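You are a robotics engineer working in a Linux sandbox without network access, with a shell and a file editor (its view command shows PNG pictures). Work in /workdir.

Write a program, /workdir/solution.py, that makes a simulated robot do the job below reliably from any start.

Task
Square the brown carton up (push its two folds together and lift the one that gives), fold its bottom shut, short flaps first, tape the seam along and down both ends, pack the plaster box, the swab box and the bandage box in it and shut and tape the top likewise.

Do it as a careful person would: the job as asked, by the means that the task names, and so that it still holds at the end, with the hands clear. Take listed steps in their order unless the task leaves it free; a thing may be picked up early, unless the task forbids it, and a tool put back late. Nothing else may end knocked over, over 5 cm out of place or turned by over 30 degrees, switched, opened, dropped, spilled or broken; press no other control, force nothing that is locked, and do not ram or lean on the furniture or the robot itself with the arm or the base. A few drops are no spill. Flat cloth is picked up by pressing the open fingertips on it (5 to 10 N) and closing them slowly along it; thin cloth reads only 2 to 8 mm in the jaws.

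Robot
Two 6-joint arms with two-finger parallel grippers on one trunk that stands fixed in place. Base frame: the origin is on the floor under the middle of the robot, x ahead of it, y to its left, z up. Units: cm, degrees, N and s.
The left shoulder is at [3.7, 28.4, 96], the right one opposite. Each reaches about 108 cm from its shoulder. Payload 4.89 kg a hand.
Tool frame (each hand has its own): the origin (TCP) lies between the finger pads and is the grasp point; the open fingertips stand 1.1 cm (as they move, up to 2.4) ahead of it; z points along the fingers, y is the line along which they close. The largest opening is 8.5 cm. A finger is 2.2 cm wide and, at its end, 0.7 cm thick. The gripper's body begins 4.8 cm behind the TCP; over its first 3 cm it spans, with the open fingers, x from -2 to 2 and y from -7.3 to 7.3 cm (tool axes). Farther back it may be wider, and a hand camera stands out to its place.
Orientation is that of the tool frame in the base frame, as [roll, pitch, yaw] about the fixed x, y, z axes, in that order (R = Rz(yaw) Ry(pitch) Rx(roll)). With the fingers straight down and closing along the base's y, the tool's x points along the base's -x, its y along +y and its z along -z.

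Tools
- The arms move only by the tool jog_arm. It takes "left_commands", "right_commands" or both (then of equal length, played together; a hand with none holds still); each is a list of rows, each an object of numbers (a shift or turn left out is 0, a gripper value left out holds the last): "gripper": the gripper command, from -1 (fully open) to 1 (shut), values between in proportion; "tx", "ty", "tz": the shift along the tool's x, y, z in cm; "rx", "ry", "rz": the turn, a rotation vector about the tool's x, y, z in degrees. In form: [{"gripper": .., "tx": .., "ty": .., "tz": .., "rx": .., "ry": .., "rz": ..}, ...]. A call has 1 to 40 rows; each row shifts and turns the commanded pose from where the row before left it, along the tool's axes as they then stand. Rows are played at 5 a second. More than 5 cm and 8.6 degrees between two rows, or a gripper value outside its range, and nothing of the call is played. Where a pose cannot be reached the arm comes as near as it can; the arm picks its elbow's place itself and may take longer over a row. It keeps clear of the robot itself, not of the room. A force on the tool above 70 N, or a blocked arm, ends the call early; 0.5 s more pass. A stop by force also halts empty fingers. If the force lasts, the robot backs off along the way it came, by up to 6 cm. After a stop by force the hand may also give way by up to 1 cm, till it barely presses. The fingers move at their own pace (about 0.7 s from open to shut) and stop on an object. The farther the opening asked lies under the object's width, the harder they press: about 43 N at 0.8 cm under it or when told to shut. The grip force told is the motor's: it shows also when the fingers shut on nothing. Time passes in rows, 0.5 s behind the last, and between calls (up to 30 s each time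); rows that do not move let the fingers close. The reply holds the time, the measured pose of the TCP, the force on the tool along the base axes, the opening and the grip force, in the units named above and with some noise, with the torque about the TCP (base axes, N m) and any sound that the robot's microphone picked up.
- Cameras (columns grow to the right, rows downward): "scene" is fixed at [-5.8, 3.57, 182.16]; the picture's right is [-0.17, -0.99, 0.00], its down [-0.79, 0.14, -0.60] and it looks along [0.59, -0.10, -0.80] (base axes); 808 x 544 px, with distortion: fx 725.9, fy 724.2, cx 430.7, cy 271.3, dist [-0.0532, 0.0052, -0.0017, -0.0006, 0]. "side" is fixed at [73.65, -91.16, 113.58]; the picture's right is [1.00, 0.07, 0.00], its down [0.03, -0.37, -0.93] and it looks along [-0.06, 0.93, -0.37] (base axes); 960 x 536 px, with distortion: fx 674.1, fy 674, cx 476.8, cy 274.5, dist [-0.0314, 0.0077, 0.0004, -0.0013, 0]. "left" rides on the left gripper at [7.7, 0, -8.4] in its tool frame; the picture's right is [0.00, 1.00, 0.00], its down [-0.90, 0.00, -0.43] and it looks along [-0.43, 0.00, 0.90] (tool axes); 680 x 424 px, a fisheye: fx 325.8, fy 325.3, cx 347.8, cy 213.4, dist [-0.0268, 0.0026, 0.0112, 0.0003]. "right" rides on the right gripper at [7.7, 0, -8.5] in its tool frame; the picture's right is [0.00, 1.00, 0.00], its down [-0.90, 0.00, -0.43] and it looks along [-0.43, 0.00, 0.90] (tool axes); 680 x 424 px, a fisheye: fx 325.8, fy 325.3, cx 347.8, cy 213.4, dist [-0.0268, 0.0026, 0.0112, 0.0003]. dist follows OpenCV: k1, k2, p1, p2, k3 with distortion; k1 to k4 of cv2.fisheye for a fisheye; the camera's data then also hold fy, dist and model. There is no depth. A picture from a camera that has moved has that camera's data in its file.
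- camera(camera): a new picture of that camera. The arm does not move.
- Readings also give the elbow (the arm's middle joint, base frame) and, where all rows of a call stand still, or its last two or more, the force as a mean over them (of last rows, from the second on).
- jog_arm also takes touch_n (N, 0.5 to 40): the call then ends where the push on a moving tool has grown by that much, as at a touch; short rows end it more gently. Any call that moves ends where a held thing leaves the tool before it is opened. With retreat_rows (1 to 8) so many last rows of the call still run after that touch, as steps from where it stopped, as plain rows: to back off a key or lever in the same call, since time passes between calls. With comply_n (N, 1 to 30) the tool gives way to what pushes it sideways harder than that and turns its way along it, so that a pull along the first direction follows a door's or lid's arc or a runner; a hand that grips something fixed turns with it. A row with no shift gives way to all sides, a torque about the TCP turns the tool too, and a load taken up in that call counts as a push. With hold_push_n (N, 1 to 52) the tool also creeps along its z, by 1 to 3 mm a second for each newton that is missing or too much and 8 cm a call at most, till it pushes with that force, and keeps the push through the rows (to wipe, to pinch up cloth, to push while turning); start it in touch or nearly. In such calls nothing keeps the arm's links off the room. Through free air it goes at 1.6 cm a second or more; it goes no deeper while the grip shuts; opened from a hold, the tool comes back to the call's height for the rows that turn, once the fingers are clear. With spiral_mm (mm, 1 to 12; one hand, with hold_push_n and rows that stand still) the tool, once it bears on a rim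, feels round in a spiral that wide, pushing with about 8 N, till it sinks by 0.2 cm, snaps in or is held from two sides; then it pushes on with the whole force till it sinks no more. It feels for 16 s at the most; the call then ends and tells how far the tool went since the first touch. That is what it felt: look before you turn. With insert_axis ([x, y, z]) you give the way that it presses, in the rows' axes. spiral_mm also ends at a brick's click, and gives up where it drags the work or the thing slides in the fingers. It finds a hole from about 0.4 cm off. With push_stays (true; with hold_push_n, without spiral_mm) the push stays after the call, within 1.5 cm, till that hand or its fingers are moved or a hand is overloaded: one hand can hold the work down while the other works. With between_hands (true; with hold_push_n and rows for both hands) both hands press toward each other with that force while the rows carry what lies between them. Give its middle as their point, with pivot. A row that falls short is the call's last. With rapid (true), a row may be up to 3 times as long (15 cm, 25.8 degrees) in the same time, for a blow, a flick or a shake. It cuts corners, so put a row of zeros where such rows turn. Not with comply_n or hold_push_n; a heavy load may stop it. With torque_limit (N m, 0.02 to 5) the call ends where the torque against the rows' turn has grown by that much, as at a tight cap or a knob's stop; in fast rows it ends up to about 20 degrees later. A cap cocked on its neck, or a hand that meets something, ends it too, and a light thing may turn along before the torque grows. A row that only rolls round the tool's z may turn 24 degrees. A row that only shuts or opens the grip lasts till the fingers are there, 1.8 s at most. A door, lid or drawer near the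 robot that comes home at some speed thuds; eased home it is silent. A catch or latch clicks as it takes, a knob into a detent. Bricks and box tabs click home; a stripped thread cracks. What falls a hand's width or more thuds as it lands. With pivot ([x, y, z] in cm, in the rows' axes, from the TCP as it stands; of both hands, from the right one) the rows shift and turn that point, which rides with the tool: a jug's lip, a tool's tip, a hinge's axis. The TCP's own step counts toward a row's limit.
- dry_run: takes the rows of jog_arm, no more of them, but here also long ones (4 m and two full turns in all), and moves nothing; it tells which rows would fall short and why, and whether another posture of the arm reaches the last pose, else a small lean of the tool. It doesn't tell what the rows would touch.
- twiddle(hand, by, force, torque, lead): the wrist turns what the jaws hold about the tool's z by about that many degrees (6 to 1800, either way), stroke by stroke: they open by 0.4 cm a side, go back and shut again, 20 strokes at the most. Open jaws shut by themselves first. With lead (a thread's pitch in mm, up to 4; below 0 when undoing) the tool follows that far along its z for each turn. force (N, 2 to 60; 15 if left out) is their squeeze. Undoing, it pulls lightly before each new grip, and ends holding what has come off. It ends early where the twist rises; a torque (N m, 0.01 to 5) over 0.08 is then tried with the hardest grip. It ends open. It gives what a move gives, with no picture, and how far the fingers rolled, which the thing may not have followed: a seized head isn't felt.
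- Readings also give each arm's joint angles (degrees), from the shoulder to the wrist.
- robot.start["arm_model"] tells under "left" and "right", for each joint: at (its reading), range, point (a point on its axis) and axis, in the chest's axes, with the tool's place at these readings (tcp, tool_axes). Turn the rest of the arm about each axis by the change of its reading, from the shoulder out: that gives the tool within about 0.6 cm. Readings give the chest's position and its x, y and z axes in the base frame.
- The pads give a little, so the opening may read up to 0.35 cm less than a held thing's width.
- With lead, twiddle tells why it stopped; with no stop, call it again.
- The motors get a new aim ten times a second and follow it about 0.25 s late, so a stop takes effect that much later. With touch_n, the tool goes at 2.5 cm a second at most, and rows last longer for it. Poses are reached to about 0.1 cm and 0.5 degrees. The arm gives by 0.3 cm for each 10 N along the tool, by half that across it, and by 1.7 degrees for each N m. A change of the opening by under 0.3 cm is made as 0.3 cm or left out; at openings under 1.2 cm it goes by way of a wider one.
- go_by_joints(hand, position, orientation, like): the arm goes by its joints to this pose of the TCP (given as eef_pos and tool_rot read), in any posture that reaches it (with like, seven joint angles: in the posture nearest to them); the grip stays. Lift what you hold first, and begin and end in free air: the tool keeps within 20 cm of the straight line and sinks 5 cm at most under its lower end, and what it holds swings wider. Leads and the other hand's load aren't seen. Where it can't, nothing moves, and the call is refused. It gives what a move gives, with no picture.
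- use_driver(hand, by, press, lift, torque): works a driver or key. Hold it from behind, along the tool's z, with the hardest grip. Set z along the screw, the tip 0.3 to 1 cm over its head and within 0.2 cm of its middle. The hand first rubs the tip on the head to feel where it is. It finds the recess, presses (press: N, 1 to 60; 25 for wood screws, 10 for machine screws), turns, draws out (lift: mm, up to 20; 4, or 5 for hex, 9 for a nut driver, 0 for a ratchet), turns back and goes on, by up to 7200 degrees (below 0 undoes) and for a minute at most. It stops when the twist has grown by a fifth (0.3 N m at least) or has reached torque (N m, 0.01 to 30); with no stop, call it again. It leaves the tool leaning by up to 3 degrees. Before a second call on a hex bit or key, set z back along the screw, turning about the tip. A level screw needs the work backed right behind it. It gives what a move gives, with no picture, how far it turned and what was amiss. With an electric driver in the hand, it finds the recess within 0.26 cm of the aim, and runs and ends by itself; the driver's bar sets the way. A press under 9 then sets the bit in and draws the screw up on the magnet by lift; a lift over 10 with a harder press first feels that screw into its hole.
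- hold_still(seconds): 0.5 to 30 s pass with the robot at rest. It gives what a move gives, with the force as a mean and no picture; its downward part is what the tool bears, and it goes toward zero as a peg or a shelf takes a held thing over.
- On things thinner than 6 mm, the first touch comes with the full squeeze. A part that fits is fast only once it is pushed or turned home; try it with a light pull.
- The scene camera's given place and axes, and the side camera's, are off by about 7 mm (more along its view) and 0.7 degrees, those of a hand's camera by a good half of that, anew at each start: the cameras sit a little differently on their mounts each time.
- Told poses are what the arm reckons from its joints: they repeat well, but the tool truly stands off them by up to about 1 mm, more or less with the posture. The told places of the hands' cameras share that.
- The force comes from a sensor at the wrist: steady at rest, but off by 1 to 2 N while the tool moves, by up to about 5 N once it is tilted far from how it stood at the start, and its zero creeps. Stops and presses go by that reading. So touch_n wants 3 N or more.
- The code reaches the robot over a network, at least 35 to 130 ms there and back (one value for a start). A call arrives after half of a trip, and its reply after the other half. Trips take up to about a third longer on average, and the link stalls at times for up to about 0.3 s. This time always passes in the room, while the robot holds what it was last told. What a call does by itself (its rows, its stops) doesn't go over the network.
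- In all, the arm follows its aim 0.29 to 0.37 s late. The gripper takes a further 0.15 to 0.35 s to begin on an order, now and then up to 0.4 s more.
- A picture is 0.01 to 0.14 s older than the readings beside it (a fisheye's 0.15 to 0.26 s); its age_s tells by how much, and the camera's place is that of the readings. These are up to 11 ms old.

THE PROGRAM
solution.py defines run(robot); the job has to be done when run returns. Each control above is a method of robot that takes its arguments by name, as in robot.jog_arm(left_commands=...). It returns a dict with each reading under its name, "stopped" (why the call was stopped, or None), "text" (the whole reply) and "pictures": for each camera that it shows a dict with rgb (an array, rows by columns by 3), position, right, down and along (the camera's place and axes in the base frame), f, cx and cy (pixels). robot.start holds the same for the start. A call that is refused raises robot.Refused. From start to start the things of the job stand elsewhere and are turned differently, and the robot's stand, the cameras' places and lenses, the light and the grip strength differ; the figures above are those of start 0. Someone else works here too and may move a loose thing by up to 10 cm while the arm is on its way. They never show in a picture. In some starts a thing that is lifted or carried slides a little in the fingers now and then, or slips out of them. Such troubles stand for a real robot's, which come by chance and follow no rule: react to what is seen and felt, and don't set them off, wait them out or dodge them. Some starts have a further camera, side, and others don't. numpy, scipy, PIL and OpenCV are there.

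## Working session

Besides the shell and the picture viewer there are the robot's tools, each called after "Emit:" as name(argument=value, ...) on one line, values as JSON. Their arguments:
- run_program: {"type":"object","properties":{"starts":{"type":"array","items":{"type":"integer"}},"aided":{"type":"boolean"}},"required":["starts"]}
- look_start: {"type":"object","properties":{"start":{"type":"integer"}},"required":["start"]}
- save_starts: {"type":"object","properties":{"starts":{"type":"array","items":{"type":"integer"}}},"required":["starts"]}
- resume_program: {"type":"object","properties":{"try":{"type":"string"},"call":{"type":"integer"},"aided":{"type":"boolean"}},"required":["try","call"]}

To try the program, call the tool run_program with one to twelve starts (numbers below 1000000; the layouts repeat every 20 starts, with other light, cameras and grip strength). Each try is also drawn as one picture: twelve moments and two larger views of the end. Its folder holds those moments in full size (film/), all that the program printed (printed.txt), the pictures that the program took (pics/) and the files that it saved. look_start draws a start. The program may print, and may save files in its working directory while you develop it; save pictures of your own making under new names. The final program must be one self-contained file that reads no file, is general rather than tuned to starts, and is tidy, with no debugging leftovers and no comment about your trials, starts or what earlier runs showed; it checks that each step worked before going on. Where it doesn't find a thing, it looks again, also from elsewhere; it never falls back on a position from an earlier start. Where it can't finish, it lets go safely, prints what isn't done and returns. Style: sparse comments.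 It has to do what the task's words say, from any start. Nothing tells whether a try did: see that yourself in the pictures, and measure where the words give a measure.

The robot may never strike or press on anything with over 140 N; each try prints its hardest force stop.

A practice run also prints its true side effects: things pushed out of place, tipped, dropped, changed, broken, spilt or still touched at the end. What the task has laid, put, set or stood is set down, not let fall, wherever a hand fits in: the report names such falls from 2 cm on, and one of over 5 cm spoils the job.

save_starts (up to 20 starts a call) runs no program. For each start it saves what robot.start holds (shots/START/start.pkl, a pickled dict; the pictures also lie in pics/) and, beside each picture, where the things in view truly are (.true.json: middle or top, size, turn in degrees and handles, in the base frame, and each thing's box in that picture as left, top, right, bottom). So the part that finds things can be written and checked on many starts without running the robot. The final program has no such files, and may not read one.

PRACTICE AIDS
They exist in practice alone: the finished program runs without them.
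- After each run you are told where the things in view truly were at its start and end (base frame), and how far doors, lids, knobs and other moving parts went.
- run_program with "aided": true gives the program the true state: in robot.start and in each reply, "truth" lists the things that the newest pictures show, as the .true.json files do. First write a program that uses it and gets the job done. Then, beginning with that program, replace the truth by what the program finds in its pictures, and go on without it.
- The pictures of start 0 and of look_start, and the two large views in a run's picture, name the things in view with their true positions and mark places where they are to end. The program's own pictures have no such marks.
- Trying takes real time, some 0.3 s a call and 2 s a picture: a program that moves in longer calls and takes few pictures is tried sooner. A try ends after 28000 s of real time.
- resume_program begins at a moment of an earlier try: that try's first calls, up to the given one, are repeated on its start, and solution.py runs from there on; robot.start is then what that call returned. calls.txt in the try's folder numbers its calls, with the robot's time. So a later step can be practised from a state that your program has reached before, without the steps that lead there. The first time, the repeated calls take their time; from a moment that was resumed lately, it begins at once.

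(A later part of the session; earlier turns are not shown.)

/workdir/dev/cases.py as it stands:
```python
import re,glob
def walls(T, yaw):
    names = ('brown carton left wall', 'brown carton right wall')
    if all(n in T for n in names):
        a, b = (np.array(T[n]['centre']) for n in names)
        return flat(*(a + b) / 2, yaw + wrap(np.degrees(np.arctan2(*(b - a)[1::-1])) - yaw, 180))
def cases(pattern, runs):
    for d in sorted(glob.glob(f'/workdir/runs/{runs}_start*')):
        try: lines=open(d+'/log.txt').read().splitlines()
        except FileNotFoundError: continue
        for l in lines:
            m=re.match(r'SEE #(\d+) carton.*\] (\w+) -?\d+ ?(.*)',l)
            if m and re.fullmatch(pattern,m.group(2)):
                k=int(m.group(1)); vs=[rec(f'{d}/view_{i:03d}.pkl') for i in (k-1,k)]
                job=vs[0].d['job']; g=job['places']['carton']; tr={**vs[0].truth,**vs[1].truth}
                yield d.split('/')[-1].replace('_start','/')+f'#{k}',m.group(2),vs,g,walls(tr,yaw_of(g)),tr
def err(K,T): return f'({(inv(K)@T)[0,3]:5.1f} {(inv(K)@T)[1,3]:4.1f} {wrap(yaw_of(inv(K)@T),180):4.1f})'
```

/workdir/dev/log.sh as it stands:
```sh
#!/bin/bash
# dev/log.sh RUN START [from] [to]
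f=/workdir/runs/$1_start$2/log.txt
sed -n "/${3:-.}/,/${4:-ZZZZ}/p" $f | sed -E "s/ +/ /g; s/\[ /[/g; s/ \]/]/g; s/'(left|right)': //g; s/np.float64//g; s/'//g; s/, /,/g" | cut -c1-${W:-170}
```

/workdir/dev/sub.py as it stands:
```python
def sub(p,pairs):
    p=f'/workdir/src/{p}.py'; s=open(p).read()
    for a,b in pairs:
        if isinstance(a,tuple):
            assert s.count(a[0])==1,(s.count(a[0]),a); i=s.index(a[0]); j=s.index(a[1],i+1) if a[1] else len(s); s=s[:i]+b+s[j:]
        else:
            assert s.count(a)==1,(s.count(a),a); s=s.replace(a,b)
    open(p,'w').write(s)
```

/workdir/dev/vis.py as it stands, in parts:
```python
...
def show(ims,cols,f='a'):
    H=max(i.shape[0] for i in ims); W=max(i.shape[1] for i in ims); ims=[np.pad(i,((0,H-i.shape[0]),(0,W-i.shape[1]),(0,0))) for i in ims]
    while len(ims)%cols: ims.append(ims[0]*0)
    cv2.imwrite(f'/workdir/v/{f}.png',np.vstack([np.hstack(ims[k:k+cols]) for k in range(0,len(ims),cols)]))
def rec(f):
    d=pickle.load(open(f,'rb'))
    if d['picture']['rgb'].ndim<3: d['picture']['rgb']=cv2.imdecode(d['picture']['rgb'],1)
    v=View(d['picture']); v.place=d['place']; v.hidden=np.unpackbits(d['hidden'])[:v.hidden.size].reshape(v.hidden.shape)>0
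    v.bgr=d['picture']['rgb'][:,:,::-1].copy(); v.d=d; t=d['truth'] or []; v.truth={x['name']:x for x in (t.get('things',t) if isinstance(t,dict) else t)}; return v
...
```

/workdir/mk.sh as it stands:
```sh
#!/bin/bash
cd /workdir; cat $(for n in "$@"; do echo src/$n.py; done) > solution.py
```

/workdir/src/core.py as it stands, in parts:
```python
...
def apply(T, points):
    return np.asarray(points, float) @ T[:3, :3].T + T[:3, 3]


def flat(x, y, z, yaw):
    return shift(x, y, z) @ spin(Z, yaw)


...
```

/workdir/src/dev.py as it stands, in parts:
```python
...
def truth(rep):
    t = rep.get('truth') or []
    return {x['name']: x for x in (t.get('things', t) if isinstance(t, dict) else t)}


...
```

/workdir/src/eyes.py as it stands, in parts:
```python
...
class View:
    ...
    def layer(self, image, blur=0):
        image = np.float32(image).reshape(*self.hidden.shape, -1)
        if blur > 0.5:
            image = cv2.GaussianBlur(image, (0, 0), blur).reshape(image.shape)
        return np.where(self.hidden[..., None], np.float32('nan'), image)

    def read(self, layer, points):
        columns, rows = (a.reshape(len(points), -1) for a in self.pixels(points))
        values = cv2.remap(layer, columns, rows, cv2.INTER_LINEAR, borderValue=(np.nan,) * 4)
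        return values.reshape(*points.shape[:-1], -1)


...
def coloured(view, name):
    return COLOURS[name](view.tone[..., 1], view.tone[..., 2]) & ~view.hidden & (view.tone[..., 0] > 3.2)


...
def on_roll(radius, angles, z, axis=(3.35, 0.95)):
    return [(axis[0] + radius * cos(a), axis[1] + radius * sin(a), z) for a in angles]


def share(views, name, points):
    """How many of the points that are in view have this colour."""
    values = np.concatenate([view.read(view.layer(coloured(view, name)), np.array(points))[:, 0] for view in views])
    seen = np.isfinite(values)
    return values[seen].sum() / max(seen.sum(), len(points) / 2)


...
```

```bash
cd /workdir; ./mk.sh core eyes steps dev t1
```

```text
(no output)
```

Emit:
run_program(starts=[23,25,29,35,21,24,27,28], aided=true)

```text
start 23: the program ran to its end; ended at 82 s after 31 calls; force stops 1, the hardest at 78 N; side effects: none; picture: runs/043_start23/film.png
truly, at the start (base frame, cm): brown carton middle [40.9, -14.1, 72.2], turned -99.0 degrees; plaster box middle [31.5, 13.5, 73.6], turned -103.0 degrees; brown carton inside top [36.8, -13.4, 79.8], turned -99.0 degrees; swab box middle [41.6, 7.4, 73.9], turned -87.0 degrees; bandage box middle [52.6, 12.3, 73.8], turned 164.0 degrees; carton leaflet middle [64.5, -23.2, 85.3], turned -90.0 degrees; brown carton back top flap middle [47.1, -30.2, 73.1], turned to 0.0 degrees (shut 90.0, open 0.0); brown carton right top flap middle [46.2, -33.6, 72.4], turned to -0.0 degrees (shut 90.0, open 0.0); brown carton front top flap middle [49.5, -15.4, 72.2], turned to 0.0 degrees (shut 90.0, open 0.0); brown carton left top flap middle [49.6, -11.9, 72.8], turned to 0.0 degrees (shut 90.0, open 0.0); brown carton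 back wall middle [38.6, -28.9, 73.1], turned to 178.0 degrees (shut 90.0, open 0.0); brown carton right wall middle [38.1, -32.4, 72.4], turned to 2.0 degrees (shut 90.0, open 0.0); brown carton left wall middle [41.5, -10.6, 72.8], turned to 2.0 degrees (shut 90.0, open 0.0); brown carton back bottom flap middle [30.1, -27.6, 73.1], turned to 0.0 degrees (shut 90.0, open 0.0); brown carton right bottom flap middle [29.9, -31.1, 72.4], turned to -0.0 degrees (shut 90.0, open 0.0); brown carton front bottom flap middle [32.4, -12.8, 72.2], turned to 0.0 degrees (shut 90.0, open 0.0)
truly, at the end (base frame, cm): brown carton middle [22.0, -21.6, 83.9], turned -77.0 degrees; plaster box middle [31.5, 13.5, 73.6], turned -103.0 degrees; brown carton inside top [29.3, -19.9, 88.4], turned -77.0 degrees; swab box middle [41.6, 7.4, 73.9], turned -87.0 degrees; bandage box middle [52.6, 12.3, 73.8], turned 164.0 degrees; brown carton right bottom flap middle [31.7, -31.4, 92.5], turned to 0.7 degrees (shut 90.0, open 0.0); brown carton back bottom flap middle [36.8, -19.5, 93.1], turned to 0.5 degrees (shut 90.0, open 0.0); brown carton right wall middle [32.0, -31.5, 84.3], turned to 85.1 degrees (shut 90.0, open 0.0); brown carton back wall middle [37.2, -19.5, 84.5], turned to 94.9 degrees (shut 90.0, open 0.0); brown carton left bottom flap middle [26.8, -9.7, 92.3], turned to 1.1 degrees (shut 90.0, open 0.0); brown carton front bottom flap middle [21.6, -21.6, 92.5], turned to 0.3 degrees (shut 90.0, open 0.0); brown carton left wall middle [27.1, -9.6, 84.1], turned to 85.1 degrees (shut 90.0, open 0.0); brown carton right top flap middle [32.3, -31.4, 76.0], turned to 0.1 degrees (shut 90.0, open 0.0); carton leaflet middle [64.5, -23.2, 85.3], turned -90.0 degrees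; brown carton back top flap middle [37.4, -19.5, 75.8], turned to 1.0 degrees (shut 90.0, open 0.0); red tape gun middle [50.3, -56.7, 74.9], turned -9.0 degrees
truly, parts that move: brown carton back top flap turns from 90 (shut) to 0 (open) degrees: 0 at the start, 0 to 1 on the way, 1 at the end; brown carton right top flap turns from 90 (shut) to 0 (open) degrees: -0 at the start, -0 to 0.1 on the way, 0.1 at the end; brown carton front top flap turns from 90 (shut) to 0 (open) degrees: 0 at the start, 0 to 0.4 on the way, 0.1 at the end; brown carton left top flap turns from 90 (shut) to 0 (open) degrees: 0 at the start, 0 to 1.1 on the way, 1.1 at the end; brown carton back wall turns from 90 (shut) to 0 (open) degrees: 178 at the start, 45 to 178 on the way, 94.9 at the end; brown carton right wall turns from 90 (shut) to 0 (open) degrees: 2 at the start, 2 to 135 on the way, 85.1 at the end; brown carton left wall turns from 90 (shut) to 0 (open) degrees: 2 at the start, 2 to 135 on the way, 85.1 at the end; brown carton back bottom flap turns from 90 (shut) to 0 (open) degrees: 0 at the start, 0 to 0.6 on the way, 0.5 at the end
FAILED 73.2 flat cannot make out the carton

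start 25: the program ran to its end; ended at 682 s after 258 calls; force stops 0; side effects: plasters on the floor; swabs on the floor; bandages on the floor; picture: runs/043_start25/film.png
truly, at the start (base frame, cm): brown carton middle [75.4, -16.9, 72.2], turned -51.0 degrees; plaster box middle [46.4, -1.4, 73.6], turned -30.0 degrees; brown carton inside top [72.2, -19.6, 79.8], turned -51.0 degrees; swab box middle [61.1, 2.8, 73.9], turned 30.0 degrees; bandage box middle [60.0, 15.3, 73.8], turned 141.0 degrees; brown carton left bottom flap middle [66.8, -19.4, 72.8], turned to 0.0 degrees (shut 90.0, open 0.0); brown carton front bottom flap middle [68.8, -22.4, 72.2], turned to 0.0 degrees (shut 90.0, open 0.0); brown carton back bottom flap middle [78.3, -34.0, 73.1], turned to 0.0 degrees (shut 90.0, open 0.0); brown carton left wall middle [73.2, -14.2, 72.8], turned to 2.0 degrees (shut 90.0, open 0.0); brown carton right bottom flap middle [80.8, -36.4, 72.4], turned to -0.0 degrees (shut 90.0, open 0.0); brown carton back wall middle [85.0, -28.5, 73.1], turned to 178.0 degrees (shut 90.0, open 0.0); brown carton right wall middle [87.2, -31.2, 72.4], turned to 2.0 degrees (shut 90.0, open 0.0); brown carton left top flap middle [79.6, -9.0, 72.8], turned to 0.0 degrees (shut 90.0, open 0.0); carton leaflet middle [93.3, -1.8, 85.3], turned -44.0 degrees; brown carton front top flap middle [82.1, -11.4, 72.2], turned to 0.0 degrees (shut 90.0, open 0.0); brown carton back top flap middle [91.6, -23.0, 73.1], turned to 0.0 degrees (shut 90.0, open 0.0)
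truly, at the end (base frame, cm): brown carton middle [35.6, -59.1, 11.3], turned 85.0 degrees; plaster box middle [39.1, -47.4, 5.1], turned 145.0 degrees; swab box middle [36.2, -56.0, 4.9], turned -6.0 degrees; bandage box middle [35.3, -46.8, 4.3], turned -36.0 degrees
truly, parts that move: brown carton left bottom flap turns from 90 (shut) to 0 (open) degrees: 0 at the start, 0 to 99.9 on the way, 89.7 at the end; brown carton front bottom flap turns from 90 (shut) to 0 (open) degrees: 0 at the start, 0 to 90.8 on the way, 90 at the end; brown carton back bottom flap turns from 90 (shut) to 0 (open) degrees: 0 at the start, 0 to 90.3 on the way, 89.7 at the end; brown carton left wall turns from 90 (shut) to 0 (open) degrees: 2 at the start, 2 to 134.5 on the way, 88.4 at the end; brown carton right bottom flap turns from 90 (shut) to 0 (open) degrees: -0 at the start, -0 to 98 on the way, 89.7 at the end; brown carton back wall turns from 90 (shut) to 0 (open) degrees: 178 at the start, 45.5 to 178 on the way, 91.5 at the end; brown carton right wall turns from 90 (shut) to 0 (open) degrees: 2 at the start, 2 to 134.5 on the way, 88.5 at the end; brown carton left top flap turns from 90 (shut) to 0 (open) degrees: 0 at the start, 0 to 129.2 on the way, 129.2 at the end
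FAILED 682.0 shut out of reach

start 29: the program ran to its end; ended at 881 s after 309 calls; force stops 0; side effects: none; picture: runs/043_start29/film.png
truly, at the start (base frame, cm): brown carton middle [75.0, -13.7, 72.2], turned -35.0 degrees; plaster box middle [48.2, 4.8, 73.6], turned -97.0 degrees; brown carton inside top [72.6, -17.2, 79.8], turned -35.0 degrees; swab box middle [58.9, 9.9, 73.9], turned -44.0 degrees; bandage box middle [69.1, 14.5, 73.8], turned -7.0 degrees; brown carton left bottom flap middle [67.4, -18.4, 72.8], turned to 0.0 degrees (shut 90.0, open 0.0); brown carton front bottom flap middle [70.0, -20.8, 72.2], turned to 0.0 degrees (shut 90.0, open 0.0); brown carton left wall middle [72.1, -11.7, 72.8], turned to 2.0 degrees (shut 90.0, open 0.0); brown carton back bottom flap middle [82.3, -29.4, 73.1], turned to 0.0 degrees (shut 90.0, open 0.0); brown carton right bottom flap middle [85.4, -31.1, 72.4], turned to -0.0 degrees (shut 90.0, open 0.0); brown carton back wall middle [87.2, -22.3, 73.1], turned to 178.0 degrees (shut 90.0, open 0.0); brown carton left top flap middle [76.9, -5.0, 72.8], turned to 0.0 degrees (shut 90.0, open 0.0); brown carton right wall middle [90.1, -24.4, 72.4], turned to 2.0 degrees (shut 90.0, open 0.0); brown carton front top flap middle [80.0, -6.7, 72.2], turned to 0.0 degrees (shut 90.0, open 0.0); brown carton back top flap middle [92.2, -15.3, 73.1], turned to 0.0 degrees (shut 90.0, open 0.0); brown carton right top flap middle [94.9, -17.6, 72.4], turned to -0.0 degrees (shut 90.0, open 0.0)
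truly, at the end (base frame, cm): brown carton middle [78.6, -10.0, 77.0], turned -42.0 degrees; plaster box middle [77.6, -19.1, 74.3], turned 138.0 degrees; brown carton inside top [73.5, -15.7, 72.8], turned -42.0 degrees; swab box middle [70.2, -12.4, 74.6], turned -41.0 degrees; bandage box middle [76.9, -18.5, 77.7], turned -42.0 degrees; brown carton left top flap middle [68.2, -10.8, 81.4], turned to 90.0 degrees (shut 90.0, open 0.0); brown carton right top flap middle [79.0, -20.8, 81.4], turned to 90.0 degrees (shut 90.0, open 0.0); brown carton left wall middle [65.3, -8.4, 77.0], turned to 88.6 degrees (shut 90.0, open 0.0); brown carton back top flap middle [71.1, -18.8, 81.8], turned to 90.0 degrees (shut 90.0, open 0.0); brown carton right wall middle [81.9, -23.4, 77.0], turned to 88.6 degrees (shut 90.0, open 0.0); brown carton front top flap middle [76.1, -12.9, 81.8], turned to 90.3 degrees (shut 90.0, open 0.0); brown carton back wall middle [68.6, -21.7, 77.0], turned to 91.4 degrees (shut 90.0, open 0.0); brown carton left bottom flap middle [68.2, -10.9, 72.6], turned to 89.7 degrees (shut 90.0, open 0.0); brown carton right bottom flap middle [79.0, -20.8, 72.6], turned to 89.7 degrees (shut 90.0, open 0.0); brown carton back bottom flap middle [71.1, -18.8, 72.2], turned to 89.9 degrees (shut 90.0, open 0.0); brown carton front bottom flap middle [76.0, -12.9, 72.2], turned to 89.9 degrees (shut 90.0, open 0.0)
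truly, parts that move: brown carton left bottom flap turns from 90 (shut) to 0 (open) degrees: 0 at the start, 0 to 99.6 on the way, 89.7 at the end; brown carton front bottom flap turns from 90 (shut) to 0 (open) degrees: 0 at the start, -1.5 to 90.9 on the way, 89.9 at the end; brown carton left wall turns from 90 (shut) to 0 (open) degrees: 2 at the start, 2 to 134.4 on the way, 88.6 at the end; brown carton back bottom flap turns from 90 (shut) to 0 (open) degrees: 0 at the start, -4.8 to 90.3 on the way, 89.9 at the end; brown carton right bottom flap turns from 90 (shut) to 0 (open) degrees: -0 at the start, -0 to 97.5 on the way, 89.7 at the end; brown carton back wall turns from 90 (shut) to 0 (open) degrees: 178 at the start, 45.6 to 178 on the way, 91.4 at the end; brown carton left top flap turns from 90 (shut) to 0 (open) degrees: 0 at the start, 0 to 96.5 on the way, 90 at the end; brown carton right wall turns from 90 (shut) to 0 (open) degrees: 2 at the start, 2 to 134.4 on the way, 88.6 at the end
done 880.8

start 35: the program ran to its end; ended at 576 s after 220 calls; force stops 0; side effects: none; picture: runs/043_start35/film.png
truly, at the start (base frame, cm): brown carton middle [77.5, -17.0, 72.2], turned -53.0 degrees; plaster box middle [51.9, 0.7, 73.6], turned 175.0 degrees; brown carton inside top [74.2, -19.5, 79.8], turned -53.0 degrees; swab box middle [56.8, 11.8, 73.9], turned -46.0 degrees; bandage box middle [69.7, 14.1, 73.8], turned 120.0 degrees; brown carton left bottom flap middle [68.8, -19.1, 72.8], turned to 0.0 degrees (shut 90.0, open 0.0); brown carton front bottom flap middle [70.6, -22.2, 72.2], turned to 0.0 degrees (shut 90.0, open 0.0); brown carton back bottom flap middle [79.7, -34.1, 73.1], turned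 to 0.0 degrees (shut 90.0, open 0.0); brown carton left wall middle [75.4, -14.2, 72.8], turned to 2.0 degrees (shut 90.0, open 0.0); brown carton right bottom flap middle [82.1, -36.7, 72.4], turned to -0.0 degrees (shut 90.0, open 0.0); brown carton back wall middle [86.6, -28.9, 73.1], turned to 178.0 degrees (shut 90.0, open 0.0); brown carton right wall middle [88.7, -31.7, 72.4], turned to 2.0 degrees (shut 90.0, open 0.0); brown carton left top flap middle [82.0, -9.2, 72.8], turned to 0.0 degrees (shut 90.0, open 0.0); brown carton front top flap middle [84.4, -11.8, 72.2], turned to 0.0 degrees (shut 90.0, open 0.0); brown carton back top flap middle [93.4, -23.7, 73.1], turned to 0.0 degrees (shut 90.0, open 0.0); brown carton right top flap middle [95.2, -26.7, 72.4], turned to -0.0 degrees (shut 90.0, open 0.0)
truly, at the end (base frame, cm): brown carton middle [77.9, -10.3, 77.0], turned -42.0 degrees; plaster box middle [76.2, -19.4, 74.3], turned 137.0 degrees; brown carton inside top [72.7, -15.9, 72.8], turned -42.0 degrees; swab box middle [68.8, -12.4, 74.6], turned -42.0 degrees; bandage box middle [75.9, -18.8, 77.7], turned 138.0 degrees; brown carton left top flap middle [67.2, -10.9, 81.4], turned to 90.0 degrees (shut 90.0, open 0.0); brown carton right top flap middle [78.1, -20.8, 81.4], turned to 90.0 degrees (shut 90.0, open 0.0); brown carton left wall middle [64.4, -8.3, 77.0], turned to 90.9 degrees (shut 90.0, open 0.0); brown carton back top flap middle [69.9, -18.6, 81.8], turned to 90.1 degrees (shut 90.0, open 0.0); brown carton right wall middle [80.9, -23.4, 77.0], turned to 90.9 degrees (shut 90.0, open 0.0); brown carton front top flap middle [75.3, -13.1, 81.8], turned to 90.3 degrees (shut 90.0, open 0.0); brown carton back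 wall middle [67.4, -21.4, 77.0], turned to 89.1 degrees (shut 90.0, open 0.0); brown carton left bottom flap middle [67.2, -10.9, 72.6], turned to 89.7 degrees (shut 90.0, open 0.0); brown carton right bottom flap middle [78.1, -20.8, 72.6], turned to 89.7 degrees (shut 90.0, open 0.0); brown carton back bottom flap middle [69.9, -18.6, 72.2], turned to 89.9 degrees (shut 90.0, open 0.0); brown carton front bottom flap middle [75.3, -13.1, 72.2], turned to 89.9 degrees (shut 90.0, open 0.0)
truly, parts that move: brown carton left bottom flap turns from 90 (shut) to 0 (open) degrees: 0 at the start, 0 to 99.9 on the way, 89.7 at the end; brown carton front bottom flap turns from 90 (shut) to 0 (open) degrees: 0 at the start, -1.4 to 90.6 on the way, 89.9 at the end; brown carton back bottom flap turns from 90 (shut) to 0 (open) degrees: 0 at the start, -1.5 to 90.3 on the way, 89.9 at the end; brown carton left wall turns from 90 (shut) to 0 (open) degrees: 2 at the start, 2 to 134.4 on the way, 90.9 at the end; brown carton right bottom flap turns from 90 (shut) to 0 (open) degrees: -0 at the start, -0 to 98 on the way, 89.7 at the end; brown carton back wall turns from 90 (shut) to 0 (open) degrees: 178 at the start, 45.6 to 178 on the way, 89.1 at the end; brown carton right wall turns from 90 (shut) to 0 (open) degrees: 2 at the start, 2 to 134.4 on the way, 90.9 at the end; brown carton left top flap turns from 90 (shut) to 0 (open) degrees: 0 at the start, 0 to 96.1 on the way, 90 at the end
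done 575.4

start 21: the program ran to its end; ended at 584 s after 218 calls; force stops 0; side effects: none; picture: runs/043_start21/film.png
truly, at the start (base frame, cm): brown carton middle [52.7, -5.6, 72.2], turned -51.0 degrees; plaster box middle [29.4, 8.2, 73.6], turned 31.0 degrees; brown carton inside top [49.4, -8.2, 79.8], turned -51.0 degrees; swab box middle [42.2, 13.5, 73.9], turned 50.0 degrees; bandage box middle [49.4, 22.9, 73.8], turned 48.0 degrees; brown carton left top flap middle [57.0, 2.3, 72.8], turned to 0.0 degrees (shut 90.0, open 0.0); brown carton front top flap middle [59.4, -0.2, 72.2], turned to 0.0 degrees (shut 90.0, open 0.0); brown carton left wall middle [50.5, -2.8, 72.8], turned to 2.0 degrees (shut 90.0, open 0.0); brown carton right bottom flap middle [57.8, -25.2, 72.4], turned to -0.0 degrees (shut 90.0, open 0.0); brown carton right wall middle [64.2, -20.1, 72.4], turned to 2.0 degrees (shut 90.0, open 0.0); brown carton back bottom flap middle [55.3, -22.7, 73.1], turned to 0.0 degrees (shut 90.0, open 0.0); brown carton back wall middle [62.0, -17.3, 73.1], turned to 178.0 degrees (shut 90.0, open 0.0); brown carton right top flap middle [70.7, -14.9, 72.4], turned to -0.0 degrees (shut 90.0, open 0.0); brown carton back top flap middle [68.8, -11.9, 73.1], turned to 0.0 degrees (shut 90.0, open 0.0); carton leaflet middle [81.4, 2.9, 85.3], turned -43.0 degrees; brown carton left bottom flap middle [44.1, -8.0, 72.8], turned to 0.0 degrees (shut 90.0, open 0.0)
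truly, at the end (base frame, cm): brown carton middle [62.1, -9.6, 77.0], turned -38.0 degrees; plaster box middle [61.4, -18.8, 74.3], turned -38.0 degrees; brown carton inside top [57.3, -15.7, 72.8], turned -38.0 degrees; swab box middle [53.4, -12.6, 74.6], turned -37.0 degrees; bandage box middle [61.3, -18.2, 77.7], turned -37.0 degrees; brown carton right top flap middle [63.1, -20.1, 81.4], turned to 90.0 degrees (shut 90.0, open 0.0); brown carton left top flap middle [51.4, -11.1, 81.4], turned to 90.0 degrees (shut 90.0, open 0.0); brown carton right wall middle [66.0, -22.5, 77.0], turned to 90.9 degrees (shut 90.0, open 0.0); brown carton left wall middle [48.4, -8.7, 77.0], turned to 90.9 degrees (shut 90.0, open 0.0); brown carton back top flap middle [54.7, -18.5, 81.8], turned to 90.1 degrees (shut 90.0, open 0.0); brown carton front top flap middle [59.7, -12.6, 81.8], turned to 90.3 degrees (shut 90.0, open 0.0); brown carton right bottom flap middle [63.1, -20.1, 72.6], turned to 89.7 degrees (shut 90.0, open 0.0); brown carton back wall middle [52.4, -21.5, 77.0], turned to 89.1 degrees (shut 90.0, open 0.0); brown carton left bottom flap middle [51.4, -11.1, 72.6], turned to 89.7 degrees (shut 90.0, open 0.0); red tape gun middle [95.0, -31.9, 74.9], turned 29.0 degrees; brown carton back bottom flap middle [54.7, -18.5, 72.2], turned to 89.9 degrees (shut 90.0, open 0.0)
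truly, parts that move: brown carton left top flap turns from 90 (shut) to 0 (open) degrees: 0 at the start, 0 to 98.2 on the way, 90 at the end; brown carton front top flap turns from 90 (shut) to 0 (open) degrees: 0 at the start, -41.4 to 90.3 on the way, 90.3 at the end; brown carton left wall turns from 90 (shut) to 0 (open) degrees: 2 at the start, 2 to 134.7 on the way, 90.9 at the end; brown carton right bottom flap turns from 90 (shut) to 0 (open) degrees: -0 at the start, -0 to 92.3 on the way, 89.7 at the end; brown carton right wall turns from 90 (shut) to 0 (open) degrees: 2 at the start, 2 to 134.7 on the way, 90.9 at the end; brown carton back bottom flap turns from 90 (shut) to 0 (open) degrees: 0 at the start, -2.6 to 90.3 on the way, 89.9 at the end; brown carton back wall turns from 90 (shut) to 0 (open) degrees: 178 at the start, 45.3 to 178 on the way, 89.1 at the end; brown carton right top flap turns from 90 (shut) to 0 (open) degrees: -0 at the start, -0 to 91.4 on the way, 90 at the end
done 583.8

start 24: the program ran to its end; ended at 660 s after 237 calls; force stops 0; side effects: none; picture: runs/043_start24/film.png
truly, at the start (base frame, cm): brown carton middle [65.0, -18.4, 72.2], turned -51.0 degrees; plaster box middle [39.7, 4.4, 73.6], turned 57.0 degrees; brown carton inside top [61.7, -21.0, 79.8], turned -51.0 degrees; swab box middle [49.3, 2.2, 73.9], turned -134.0 degrees; bandage box middle [59.0, 12.6, 73.8], turned 91.0 degrees; brown carton back bottom flap middle [67.7, -35.5, 73.1], turned to 0.0 degrees (shut 90.0, open 0.0); brown carton right bottom flap middle [70.3, -37.9, 72.4], turned to -0.0 degrees (shut 90.0, open 0.0); brown carton back wall middle [74.4, -30.0, 73.1], turned to 178.0 degrees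 (shut 90.0, open 0.0); brown carton front bottom flap middle [58.3, -23.8, 72.2], turned to 0.0 degrees (shut 90.0, open 0.0); brown carton right wall middle [76.7, -32.7, 72.4], turned to 2.0 degrees (shut 90.0, open 0.0); brown carton left bottom flap middle [56.4, -20.9, 72.8], turned to 0.0 degrees (shut 90.0, open 0.0); brown carton left wall middle [62.7, -15.7, 72.8], turned to 2.0 degrees (shut 90.0, open 0.0); brown carton back top flap middle [81.1, -24.5, 73.1], turned to 0.0 degrees (shut 90.0, open 0.0); brown carton right top flap middle [83.0, -27.5, 72.4], turned to -0.0 degrees (shut 90.0, open 0.0); brown carton front top flap middle [71.7, -12.9, 72.2], turned to 0.0 degrees (shut 90.0, open 0.0); brown carton left top flap middle [69.1, -10.5, 72.8], turned to 0.0 degrees (shut 90.0, open 0.0)
truly, at the end (base frame, cm): brown carton middle [67.9, -11.3, 77.0], turned -53.0 degrees; plaster box middle [65.0, -20.1, 74.3], turned -52.0 degrees; brown carton inside top [61.7, -15.9, 72.8], turned -53.0 degrees; swab box middle [58.5, -12.3, 74.6], turned 128.0 degrees; bandage box middle [64.2, -19.9, 77.7], turned 126.0 degrees; brown carton right top flap middle [66.2, -22.0, 81.4], turned to 90.0 degrees (shut 90.0, open 0.0); brown carton left top flap middle [57.5, -10.1, 81.4], turned to 90.0 degrees (shut 90.0, open 0.0); brown carton left wall middle [55.1, -7.1, 77.0], turned to 88.5 degrees (shut 90.0, open 0.0); brown carton right wall middle [68.5, -25.0, 77.0], turned to 88.5 degrees (shut 90.0, open 0.0); brown carton back top flap middle [58.8, -18.5, 81.8], turned to 90.1 degrees (shut 90.0, open 0.0); brown carton front top flap middle [64.8, -13.6, 81.8], turned to 90.3 degrees (shut 90.0, open 0.0); brown carton right bottom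 flap middle [66.2, -22.0, 72.5], turned to 89.7 degrees (shut 90.0, open 0.0); brown carton left bottom flap middle [57.5, -10.1, 72.5], turned to 89.7 degrees (shut 90.0, open 0.0); brown carton back wall middle [55.8, -20.8, 77.0], turned to 91.5 degrees (shut 90.0, open 0.0); red tape gun middle [93.1, -40.4, 74.9], turned 50.0 degrees; brown carton back bottom flap middle [58.8, -18.5, 72.2], turned to 90.0 degrees (shut 90.0, open 0.0)
truly, parts that move: brown carton back bottom flap turns from 90 (shut) to 0 (open) degrees: 0 at the start, -1.5 to 90.3 on the way, 90 at the end; brown carton right bottom flap turns from 90 (shut) to 0 (open) degrees: -0 at the start, -0 to 98.5 on the way, 89.7 at the end; brown carton back wall turns from 90 (shut) to 0 (open) degrees: 178 at the start, 44.9 to 178 on the way, 91.5 at the end; brown carton front bottom flap turns from 90 (shut) to 0 (open) degrees: 0 at the start, -1.5 to 90.9 on the way, 90 at the end; brown carton right wall turns from 90 (shut) to 0 (open) degrees: 2 at the start, 2 to 135.1 on the way, 88.5 at the end; brown carton left bottom flap turns from 90 (shut) to 0 (open) degrees: 0 at the start, 0 to 101.3 on the way, 89.7 at the end; brown carton left wall turns from 90 (shut) to 0 (open) degrees: 2 at the start, 2 to 135.1 on the way, 88.5 at the end; brown carton back top flap turns from 90 (shut) to 0 (open) degrees: 0 at the start, -42.3 to 90.5 on the way, 90.1 at the end
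done 659.5

start 27: the program ran to its end; ended at 411 s after 121 calls; force stops 0; side effects: none; picture: runs/043_start27/film.png
truly, at the start (base frame, cm): brown carton middle [66.7, -10.3, 72.2], turned -44.0 degrees; plaster box middle [40.4, 3.3, 73.6], turned -78.0 degrees; brown carton inside top [63.7, -13.3, 79.8], turned -44.0 degrees; swab box middle [48.6, 12.0, 73.9], turned 65.0 degrees; bandage box middle [56.7, 18.6, 73.8], turned 137.0 degrees; brown carton front bottom flap middle [60.7, -16.4, 72.2], turned to 0.0 degrees (shut 90.0, open 0.0); brown carton left bottom flap middle [58.4, -13.7, 72.8], turned to 0.0 degrees (shut 90.0, open 0.0); brown carton back bottom flap middle [71.4, -26.9, 73.1], turned to 0.0 degrees (shut 90.0, open 0.0); brown carton right bottom flap middle [74.1, -29.1, 72.4], turned to -0.0 degrees (shut 90.0, open 0.0); brown carton left wall middle [64.2, -7.8, 72.8], turned to 2.0 degrees (shut 90.0, open 0.0); brown carton back wall middle [77.4, -20.7, 73.1], turned to 178.0 degrees (shut 90.0, open 0.0); brown carton right wall middle [79.9, -23.2, 72.4], turned to 2.0 degrees (shut 90.0, open 0.0); brown carton left top flap middle [70.0, -1.9, 72.8], turned to 0.0 degrees (shut 90.0, open 0.0); brown carton front top flap middle [72.7, -4.1, 72.2], turned to 0.0 degrees (shut 90.0, open 0.0); brown carton back top flap middle [83.4, -14.6, 73.1], turned to 0.0 degrees (shut 90.0, open 0.0); brown carton right top flap middle [85.7, -17.3, 72.4], turned to -0.0 degrees (shut 90.0, open 0.0)
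truly, at the end (base frame, cm): brown carton middle [65.4, -9.1, 72.2], turned -41.0 degrees; plaster box middle [40.4, 3.3, 73.6], turned -78.0 degrees; brown carton inside top [62.6, -12.2, 79.8], turned -41.0 degrees; swab box middle [48.6, 12.0, 73.9], turned 65.0 degrees; bandage box middle [56.7, 18.6, 73.8], turned 137.0 degrees; brown carton back bottom flap middle [69.1, -23.8, 80.8], turned to 0.0 degrees (shut 90.0, open 0.0); brown carton back wall middle [74.8, -17.3, 80.8], turned to 146.8 degrees (shut 90.0, open 0.0); brown carton right bottom flap middle [73.0, -26.7, 76.3], turned to -0.0 degrees (shut 90.0, open 0.0); brown carton right wall middle [78.5, -20.5, 76.3], turned to 33.2 degrees (shut 90.0, open 0.0); brown carton left bottom flap middle [56.3, -12.1, 76.6], turned to 0.0 degrees (shut 90.0, open 0.0); brown carton back top flap middle [80.5, -10.9, 80.8], turned to 0.0 degrees (shut 90.0, open 0.0); brown carton left wall middle [61.8, -5.9, 76.6], turned to 33.2 degrees (shut 90.0, open 0.0); brown carton right top flap middle [83.9, -14.4, 76.3], turned to -0.0 degrees (shut 90.0, open 0.0); brown carton left top flap middle [67.2, 0.3, 76.6], turned to 0.0 degrees (shut 90.0, open 0.0); brown carton front bottom flap middle [59.7, -15.5, 72.2], turned to 0.1 degrees (shut 90.0, open 0.0); red tape gun middle [94.9, -34.2, 74.9], turned 52.0 degrees
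truly, parts that move: brown carton front bottom flap turns from 90 (shut) to 0 (open) degrees: 0 at the start, 0 to 0.2 on the way, 0.1 at the end; brown carton left bottom flap turns from 90 (shut) to 0 (open) degrees: 0 at the start, 0 to 0 on the way, 0 at the end; brown carton back bottom flap turns from 90 (shut) to 0 (open) degrees: 0 at the start, 0 to 0 on the way, 0 at the end; brown carton right bottom flap turns from 90 (shut) to 0 (open) degrees: -0 at the start, -0 to -0 on the way, -0 at the end; brown carton left wall turns from 90 (shut) to 0 (open) degrees: 2 at the start, 2 to 89.6 on the way, 33.2 at the end; brown carton back wall turns from 90 (shut) to 0 (open) degrees: 178 at the start, 90.4 to 178 on the way, 146.8 at the end; brown carton right wall turns from 90 (shut) to 0 (open) degrees: 2 at the start, 2 to 89.6 on the way, 33.2 at the end; brown carton left top flap turns from 90 (shut) to 0 (open) degrees: 0 at the start, 0 to 0 on the way, 0 at the end
FAILED 402.4 tube the carton does not stay square

start 28: the program ran to its end; ended at 392 s after 127 calls; force stops 1, the hardest at 70 N; side effects: none; picture: runs/043_start28/film.png
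truly, at the start (base frame, cm): brown carton middle [71.5, -13.7, 72.2], turned -40.0 degrees; plaster box middle [43.4, 11.0, 73.6], turned -46.0 degrees; brown carton inside top [68.8, -16.9, 79.8], turned -40.0 degrees; swab box middle [49.1, 19.6, 73.9], turned -16.0 degrees; bandage box middle [57.9, 26.6, 73.8], turned 175.0 degrees; brown carton back bottom flap middle [77.4, -29.9, 73.1], turned to 0.0 degrees (shut 90.0, open 0.0); brown carton front bottom flap middle [65.9, -20.3, 72.2], turned to 0.0 degrees (shut 90.0, open 0.0); brown carton left bottom flap middle [63.5, -17.7, 72.8], turned to 0.0 degrees (shut 90.0, open 0.0); brown carton right bottom flap middle [80.3, -31.9, 72.4], turned to -0.0 degrees (shut 90.0, open 0.0); brown carton back wall middle [82.9, -23.3, 73.1], turned to 178.0 degrees (shut 90.0, open 0.0); brown carton left wall middle [68.8, -11.4, 72.8], turned to 2.0 degrees (shut 90.0, open 0.0); brown carton right wall middle [85.6, -25.6, 72.4], turned to 2.0 degrees (shut 90.0, open 0.0); brown carton back top flap middle [88.5, -16.7, 73.1], turned to 0.0 degrees (shut 90.0, open 0.0); carton leaflet middle [91.9, 6.0, 85.3], turned -45.0 degrees; brown carton front top flap middle [77.1, -7.1, 72.2], turned to 0.0 degrees (shut 90.0, open 0.0); brown carton left top flap middle [74.1, -5.1, 72.8], turned to 0.0 degrees (shut 90.0, open 0.0)
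truly, at the end (base frame, cm): brown carton middle [71.8, -14.0, 72.2], turned -42.0 degrees; plaster box middle [43.4, 11.0, 73.6], turned -46.0 degrees; brown carton inside top [69.0, -17.2, 79.8], turned -42.0 degrees; swab box middle [49.1, 19.6, 73.9], turned -16.0 degrees; bandage box middle [57.9, 26.6, 73.8], turned 175.0 degrees; brown carton back wall middle [83.0, -24.0, 73.1], turned to 178.0 degrees (shut 90.0, open 0.0); brown carton back bottom flap middle [77.3, -30.5, 73.1], turned to 0.4 degrees (shut 90.0, open 0.0); brown carton right bottom flap middle [80.2, -32.5, 72.4], turned to -0.0 degrees (shut 90.0, open 0.0); brown carton right wall middle [85.7, -26.4, 72.4], turned to 2.0 degrees (shut 90.0, open 0.0); brown carton left wall middle [69.2, -11.7, 72.8], turned to 2.0 degrees (shut 90.0, open 0.0); brown carton back top flap middle [88.8, -17.6, 73.1], turned to 0.0 degrees (shut 90.0, open 0.0); brown carton left bottom flap middle [63.7, -17.9, 72.8], turned to 0.0 degrees (shut 90.0, open 0.0); brown carton left top flap middle [74.7, -5.6, 72.8], turned to 0.0 degrees (shut 90.0, open 0.0); brown carton right top flap middle [91.1, -20.2, 72.4], turned to -0.0 degrees (shut 90.0, open 0.0); brown carton front bottom flap middle [66.1, -20.5, 72.2], turned to 0.0 degrees (shut 90.0, open 0.0); brown carton front top flap middle [77.6, -7.6, 72.2], turned to 0.0 degrees (shut 90.0, open 0.0)
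truly, parts that move: brown carton back bottom flap turns from 90 (shut) to 0 (open) degrees: 0 at the start, 0 to 0.4 on the way, 0.4 at the end; brown carton front bottom flap turns from 90 (shut) to 0 (open) degrees: 0 at the start, 0 to 0 on the way, 0 at the end; brown carton left bottom flap turns from 90 (shut) to 0 (open) degrees: 0 at the start, 0 to 0 on the way, 0 at the end; brown carton right bottom flap turns from 90 (shut) to 0 (open) degrees: -0 at the start, -0 to -0 on the way, -0 at the end; brown carton back wall turns from 90 (shut) to 0 (open) degrees: 178 at the start, 178 to 178 on the way, 178 at the end; brown carton left wall turns from 90 (shut) to 0 (open) degrees: 2 at the start, 2 to 2 on the way, 2 at the end; brown carton right wall turns from 90 (shut) to 0 (open) degrees: 2 at the start, 2 to 2 on the way, 2 at the end; brown carton back top flap turns from 90 (shut) to 0 (open) degrees: 0 at the start, 0 to 0 on the way, 0 at the end
FAILED 383.5 flat the carton does not stay square
```

```bash
cd /workdir; for s in 23 27 28; do echo == $s; dev/log.sh 043 $s "SEE #7" | sed -E 's/stopped in row ([0-9]+).*( \| l)/stop\1\2/' | head -22 | cut -c1-160; done
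```

```text
== 23
SEE #7 carton at [-9. -13.8] -9 err [0.11 -0.1] 0.3 [(flat,0.77)] flat 0 rightW=2
table 71.96 seen 72.5 [-0.1 -0.4 1.2]
plan square the carton 0.47 {(),(-1,0)}
[pushed] t=32.1 | l [-12.7 0.06 1.76] F [-10.6 -0.2 1.7] g 5.04 | r [27.26 0.02 2.36] F [10.4 0.5 0.3] g 0.0
[raised] t=38.2 | l [-13.1 -0.02 1.84] F [-0.3 1.6 -0.2] g 5.04 | r [13.83 -0.02 16.23] F [1.6 -1.2 12.6] g 0.0
[bearing] t=40.4 | l [-13.1 -0.01 1.84] F [-0.3 1.9 -0.5] g 5.04 | r [13.78 -0.1 15.69] F [-1.1 -0.1 1.] g 0.0
[TROUBLE stopped in row 15 (left hand): the force on the tool passed its limit at 78 N (the readings are from after the stop); the commanded pose is now the mea
 moved brown carton [-0.3 -4.1 9.7] tilt 63 t None
 STATE rightW=135 walls [6.48 0.36 16.6] -0.8
 moved brown carton [-19.6 -2.9 2.] tilt 88 t None
SEE #12 carton at [-19.9 -8.] 2 err [-14.13 27.75] -5.3 [(tube,0.0),(flat,0.0)] tube 114 rightW=88
 moved brown carton [1.2 -0.9 0.2] tilt 89 t None
SEE #14 carton at [-2.5 -17.9] 3 err [2.02 14.46] -9.6 [(tube,0.0),(flat,0.0)] tube 60 rightW=86
SEE #16 carton at [0.3 -11.2] -13 err [6.61 20.44] -25.9 [(tube,0.0),(flat,0.0)] tube 71 rightW=85
[failed] t=73.2 | l [-22.28 1.95 34.61] F [0.2 1.5 0.4] g 8.52 | r [20.71 8.79 34.71] F [-1.3 0.1 1.2] g 8.52
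 STATE rightW=85 walls [8. -10.13 11.7] 21.4
FAILED cannot make out the carton
== 27
SEE #7 carton at [-5.7 -15.] -1 err [0.23 0.14] -0.2 [(flat,0.82)] flat 0 rightW=2
table 71.96 seen 72.12 [0.9 -0.2 1.]
plan square the carton 0.58 {(),(-1,15)}
[pushed] t=30.6 | l [-12.7 -0.01 2.14] F [-9.3 -0.2 2.] g 5.04 | r [27.33 0.24 2.84] F [9.9 -0.3 0.] g 0.0
[raised] t=36.7 | l [-13.15 0. 2.31] F [-0.6 -0.1 -1.4] g 5.04 | r [13.87 0.38 16.62] F [2.1 -2.7 6.] g 0.0
[bearing] t=38.6 | l [-13.17 -0.01 2.31] F [-0.3 -0.3 -1.5] g 5.04 | r [13.93 0.39 16.58] F [2.3 -3.2 11.8] g 0.0
[peak] t=55.5 | l [-11.17 0.06 13.59] F [0.7 -0.3 0.3] g 5.04 | r [17.38 -0.88 19.12] F [-1.8 -1.3 -0.8] g 0.0
SEE #11 carton at [-11.5 -15.7] 0 err [-5.52 -0.66] 1.3 [(tube,0.48),(flat,0.0)] tube 43 rightW=37
plan square the carton 0.58 {(),(-1,0)}
[pushed] t=85.9 | l [-12.33 0.16 2.29] F [-0.6 -0.5 -0.4] g 5.04 | r [23.14 -0.03 13.21] F [-0.6 -1.5 -0.8] g 0.0
[raised] t=89.4 | l [-12.97 0.15 2.5] F [0.8 -0.3 0.2] g 5.04 | r [13.92 -0. 16.39] F [0.3 -2.5 -0.6] g 0.0
[bearing] t=91.4 | l [-12.98 0.14 2.5] F [1.2 -0.1 0.4] g 5.04 | r [13.93 -0.05 13.55] F [-0.9 -2.6 -0.3] g 0.0
[peak] t=107.6 | l [-11.05 0.15 13.74] F [1.5 -0.1 0.7] g 5.04 | r [17.44 -0.06 16.89] F [-0.3 -2. -0.8] g 0.0
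SEE #13 carton at [-10.6 -15.1] 1 err [-4.66 -0.07] 1.5 [(tube,0.47),(flat,0.0)] tube 36 rightW=34
plan square the carton 0.58 {(),(-1,0)}
[pushed] t=137.0 | l [-12.43 0.01 2.29] F [0.9 0. -0.3] g 5.04 | r [23.1 0.11 13.17] F [0.4 -1.4 -1.] g 0.0
[raised] t=140.5 | l [-13.05 0.01 2.4] F [1.4 -0.2 0.1] g 5.04 | r [13.93 0.09 16.41] F [-0.4 -1.5 -0.9] g 0.0
[bearing] t=142.3 | l [-13.06 0.01 2.41] F [1.5 -0.3 0.4] g 5.04 | r [13.93 0.1 13.44] F [-1.4 -1.8 -1.5] g 0.0
[peak] t=158.6 | l [-11.12 -0.02 13.71] F [0.8 -0. 1.1] g 5.04 | r [17.44 0.07 16.81] F [-0.3 -1.9 -1.5] g 0.0
SEE #15 carton at [-21.6 -14.6] -2 err [-15.61 0.26] -1.1 [(tube,0.0),(flat,0.0)] tube 102 rightW=34
 moved brown carton [-3.4 3. 0.] tilt 0 t None
SEE #17 carton at [-10. -15.5] 1 err [0.5 -0.25] -0.5 [(tube,0.49),(flat,0.0)] tube 36 rightW=34
== 28
SEE #7 carton at [-0.6 -18.9] 5 err [0.01 -0.25] -0.3 [(flat,0.81)] flat 0 rightW=2
table 71.92 seen 71.88 [0.5 -0.2 1.8]
[pushed] t=30.0 | l [-12.35 0. 2.42] F [0.4 -0. 1.] g 5.04 | r [27.19 -0.26 3.64] F [2.3 1. 9.8] g 0.0
[raised] t=36.0 | l [-13.03 0.01 2.52] F [0.6 0.1 1.2] g 5.04 | r [13.86 0.06 16.67] F [-1.2 2.1 -0.6] g 0.0
[bearing] t=38.0 | l [-13.02 0. 2.52] F [0.6 -0.1 1.3] g 5.04 | r [13.87 0.07 13.61] F [-1.1 1.6 -0.4] g 0.0
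[peak] t=54.0 | l [-11.05 0.01 13.83] F [0.8 -0.2 1.5] g 5.04 | r [17.31 -2.02 16.5] F [-1.7 2.3 -1.2] g 0.0
SEE #11 carton at [-0.5 -19.] 5 err [0.04 -0.42] -0.3 [(tube,0.0),(flat,0.78)] flat 0 rightW=2
table 71.94 seen 71.92 [0.4 -0.3 1.5]
[pushed] t=87.4 | l [-12.46 0.02 2.33] F [-1.5 0.1 0.8] g 5.04 | r [27.16 -0.18 3.61] F [5. 2. 11.1] g 0.0
[raised] t=93.5 | l [-13.11 -0.01 2.47] F [1.1 -0.1 1.6] g 5.04 | r [13.7 0.08 16.56] F [-1.2 1.4 -0.4] g 0.0
[bearing] t=95.3 | l [-13.11 -0.01 2.47] F [1.2 0.2 1.4] g 5.04 | r [13.67 0.05 13.56] F [-1.4 1.5 -0.6] g 0.0
[peak] t=111.7 | l [-11.14 0.04 13.79] F [0.5 -0.9 1.] g 5.04 | r [17.27 -1.96 16.43] F [-1.3 2.2 -0.6] g 0.0
SEE #15 carton at [-0.5 -18.9] 5 err [0.09 -0.42] -0.6 [(tube,0.0),(flat,0.8)] flat 0 rightW=2
table 71.94 seen 71.94 [0. -0.2 1.7]
[pushed] t=145.9 | l [-12.55 0.03 2.37] F [-3.2 1.2 1.7] g 5.04 | r [27.15 -0.35 3.58] F [5. 1.4 9.6] g 0.0
[raised] t=151.9 | l [-13.16 0.02 2.49] F [0.9 0. 2.1] g 5.04 | r [13.78 -0.02 16.59] F [-1.2 1.4 -1.1] g 0.0
[bearing] t=153.8 | l [-13.16 0.02 2.49] F [0.4 0.1 2.] g 5.04 | r [13.78 -0.02 13.55] F [-1.9 1.8 -0.5] g 0.0
[peak] t=169.8 | l [-11.15 -0.04 13.76] F [0.6 -0.3 2.1] g 5.04 | r [17.29 -2.05 16.43] F [-2.4 1.7 -0.9] g 0.0
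SEE #19 carton at [-0.4 -18.9] 4 err [0.05 -0.41] 0.2 [(tube,0.0),(flat,0.78)] flat 0 rightW=2
table 71.94 seen 71.94 [0.5 -0.3 1.7]
[pushed] t=203.4 | l [-12.42 0.03 2.35] F [-1.7 1.3 1.5] g 5.04 | r [27.36 -0.31 3.61] F [3.6 -0.1 8.7] g 0.0
[raised] t=209.4 | l [-13.09 0.05 2.45] F [0.1 0.3 1.7] g 5.04 | r [13.96 0.06 16.63] F [-1. 1.9 -0.7] g 0.0
```

```bash
cd /workdir; ls runs/043_start28/film runs/043_start23/film | tr '\n' ' '; grep -E "gun|TROUBLE" runs/043_start28/log.txt | cut -c1-330; grep -n "TROUBLE" -B2 runs/043_start28/log.txt | head -2 | cut -c1-200; grep TROUBLE runs/043_start23/log.txt | cut -c150-400
```

```text
runs/043_start23/film: 00_0s.png 01_5s.png 02_12s.png 03_26s.png 04_32s.png 05_38s.png 06_44s.png 07_44s.png 08_50s.png 09_73s.png 10_81s.png 11_82s.png  runs/043_start28/film: 00_0s.png 01_25s.png 02_47s.png 03_77s.png 04_93s.png 05_112s.png 06_152s.png 07_193s.png 08_227s.png 09_285s.png 10_367s.png 11_392s.png SEE #5 red tape gun at [31.1 -9.5] 81 err [-0.13 -0.26] -0.5 0.52 
[TROUBLE stopped in row 5 (right hand): the force on the tool passed its limit at 70 N (the readings are from after the stop); the commanded pose is now the measured one] t=375.6 stopped in row 5 (right hand): the force on the tool passed its limit at 70 N (the readings are from after the stop); the commanded pose is now the mea
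43-SEE #25 carton at [ -0.1 -19. ] 3 err [ 0.1  -0.37] 0.1 [('tube', 0.0), ('flat', 0.76)] flat 0 rightW=2
44-table 71.94 seen 71.93 [0.1 0.  1.9]
now the measured one] t=44.2 stopped in row 15 (left hand): the force on the tool passed its limit at 78 N (the readings are from after the stop); the commanded pose is now the measured one  | l [-2.87  0.4  21.16] F [-5.5  0.5  7.5] g 5.08 | r [15.77
```

```bash
cd /workdir; cat > /tmp/a.py <<'E'
exec(open('/workdir/dev/vis.py').read()); exec(open('/workdir/dev/cases.py').read())
v=rec('/workdir/runs/043_start28/view_005.pkl'); t=v.truth['red tape gun']; G=flat(*t['centre'][:2],72,t['yaw'])
parts = (('red', [(a, -1.71, 4.3) for a in range(-14, -3)]), ('red', on_roll(2.8, range(0, 360, 30), 5.6)),('orange', on_roll(4.6, range(0, 360, 30), 5.5)))
for c,p in parts: print(c,share([v],c,apply(G,p)), np.nanmean(v.read(v.layer(v.tone),apply(G,p)),0))
im=v.bgr.copy(); m=im.copy(); m[coloured(v,'red')]=(0,0,255); m[coloured(v,'orange')]=(0,200,255)
show([im,m,cv2.imread('/workdir/runs/043_start28/film/04_93s.png'),cv2.imread('/workdir/runs/043_start23/film/06_44s.png')],2)
E
python3 /tmp/a.py; grep -h "SEE.*gun" runs/04[123]*/log.txt | awk '{print $NF}' | sort | uniq -c | head -12 | tr '\n' ' '
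```

```text
red 0.014914772727272728 [ 4.28  0.77 -0.22]
red 0.6416829427083334 [ 4.13  0.97 -0.15]
orange 1.0 [4.3  0.32 0.57]
      1 0.27       1 0.32       1 0.36       1 0.37       1 0.42       1 0.52       1 0.53       1 0.54       3 0.55       1 0.56       1 0.59       1 0.62 
```

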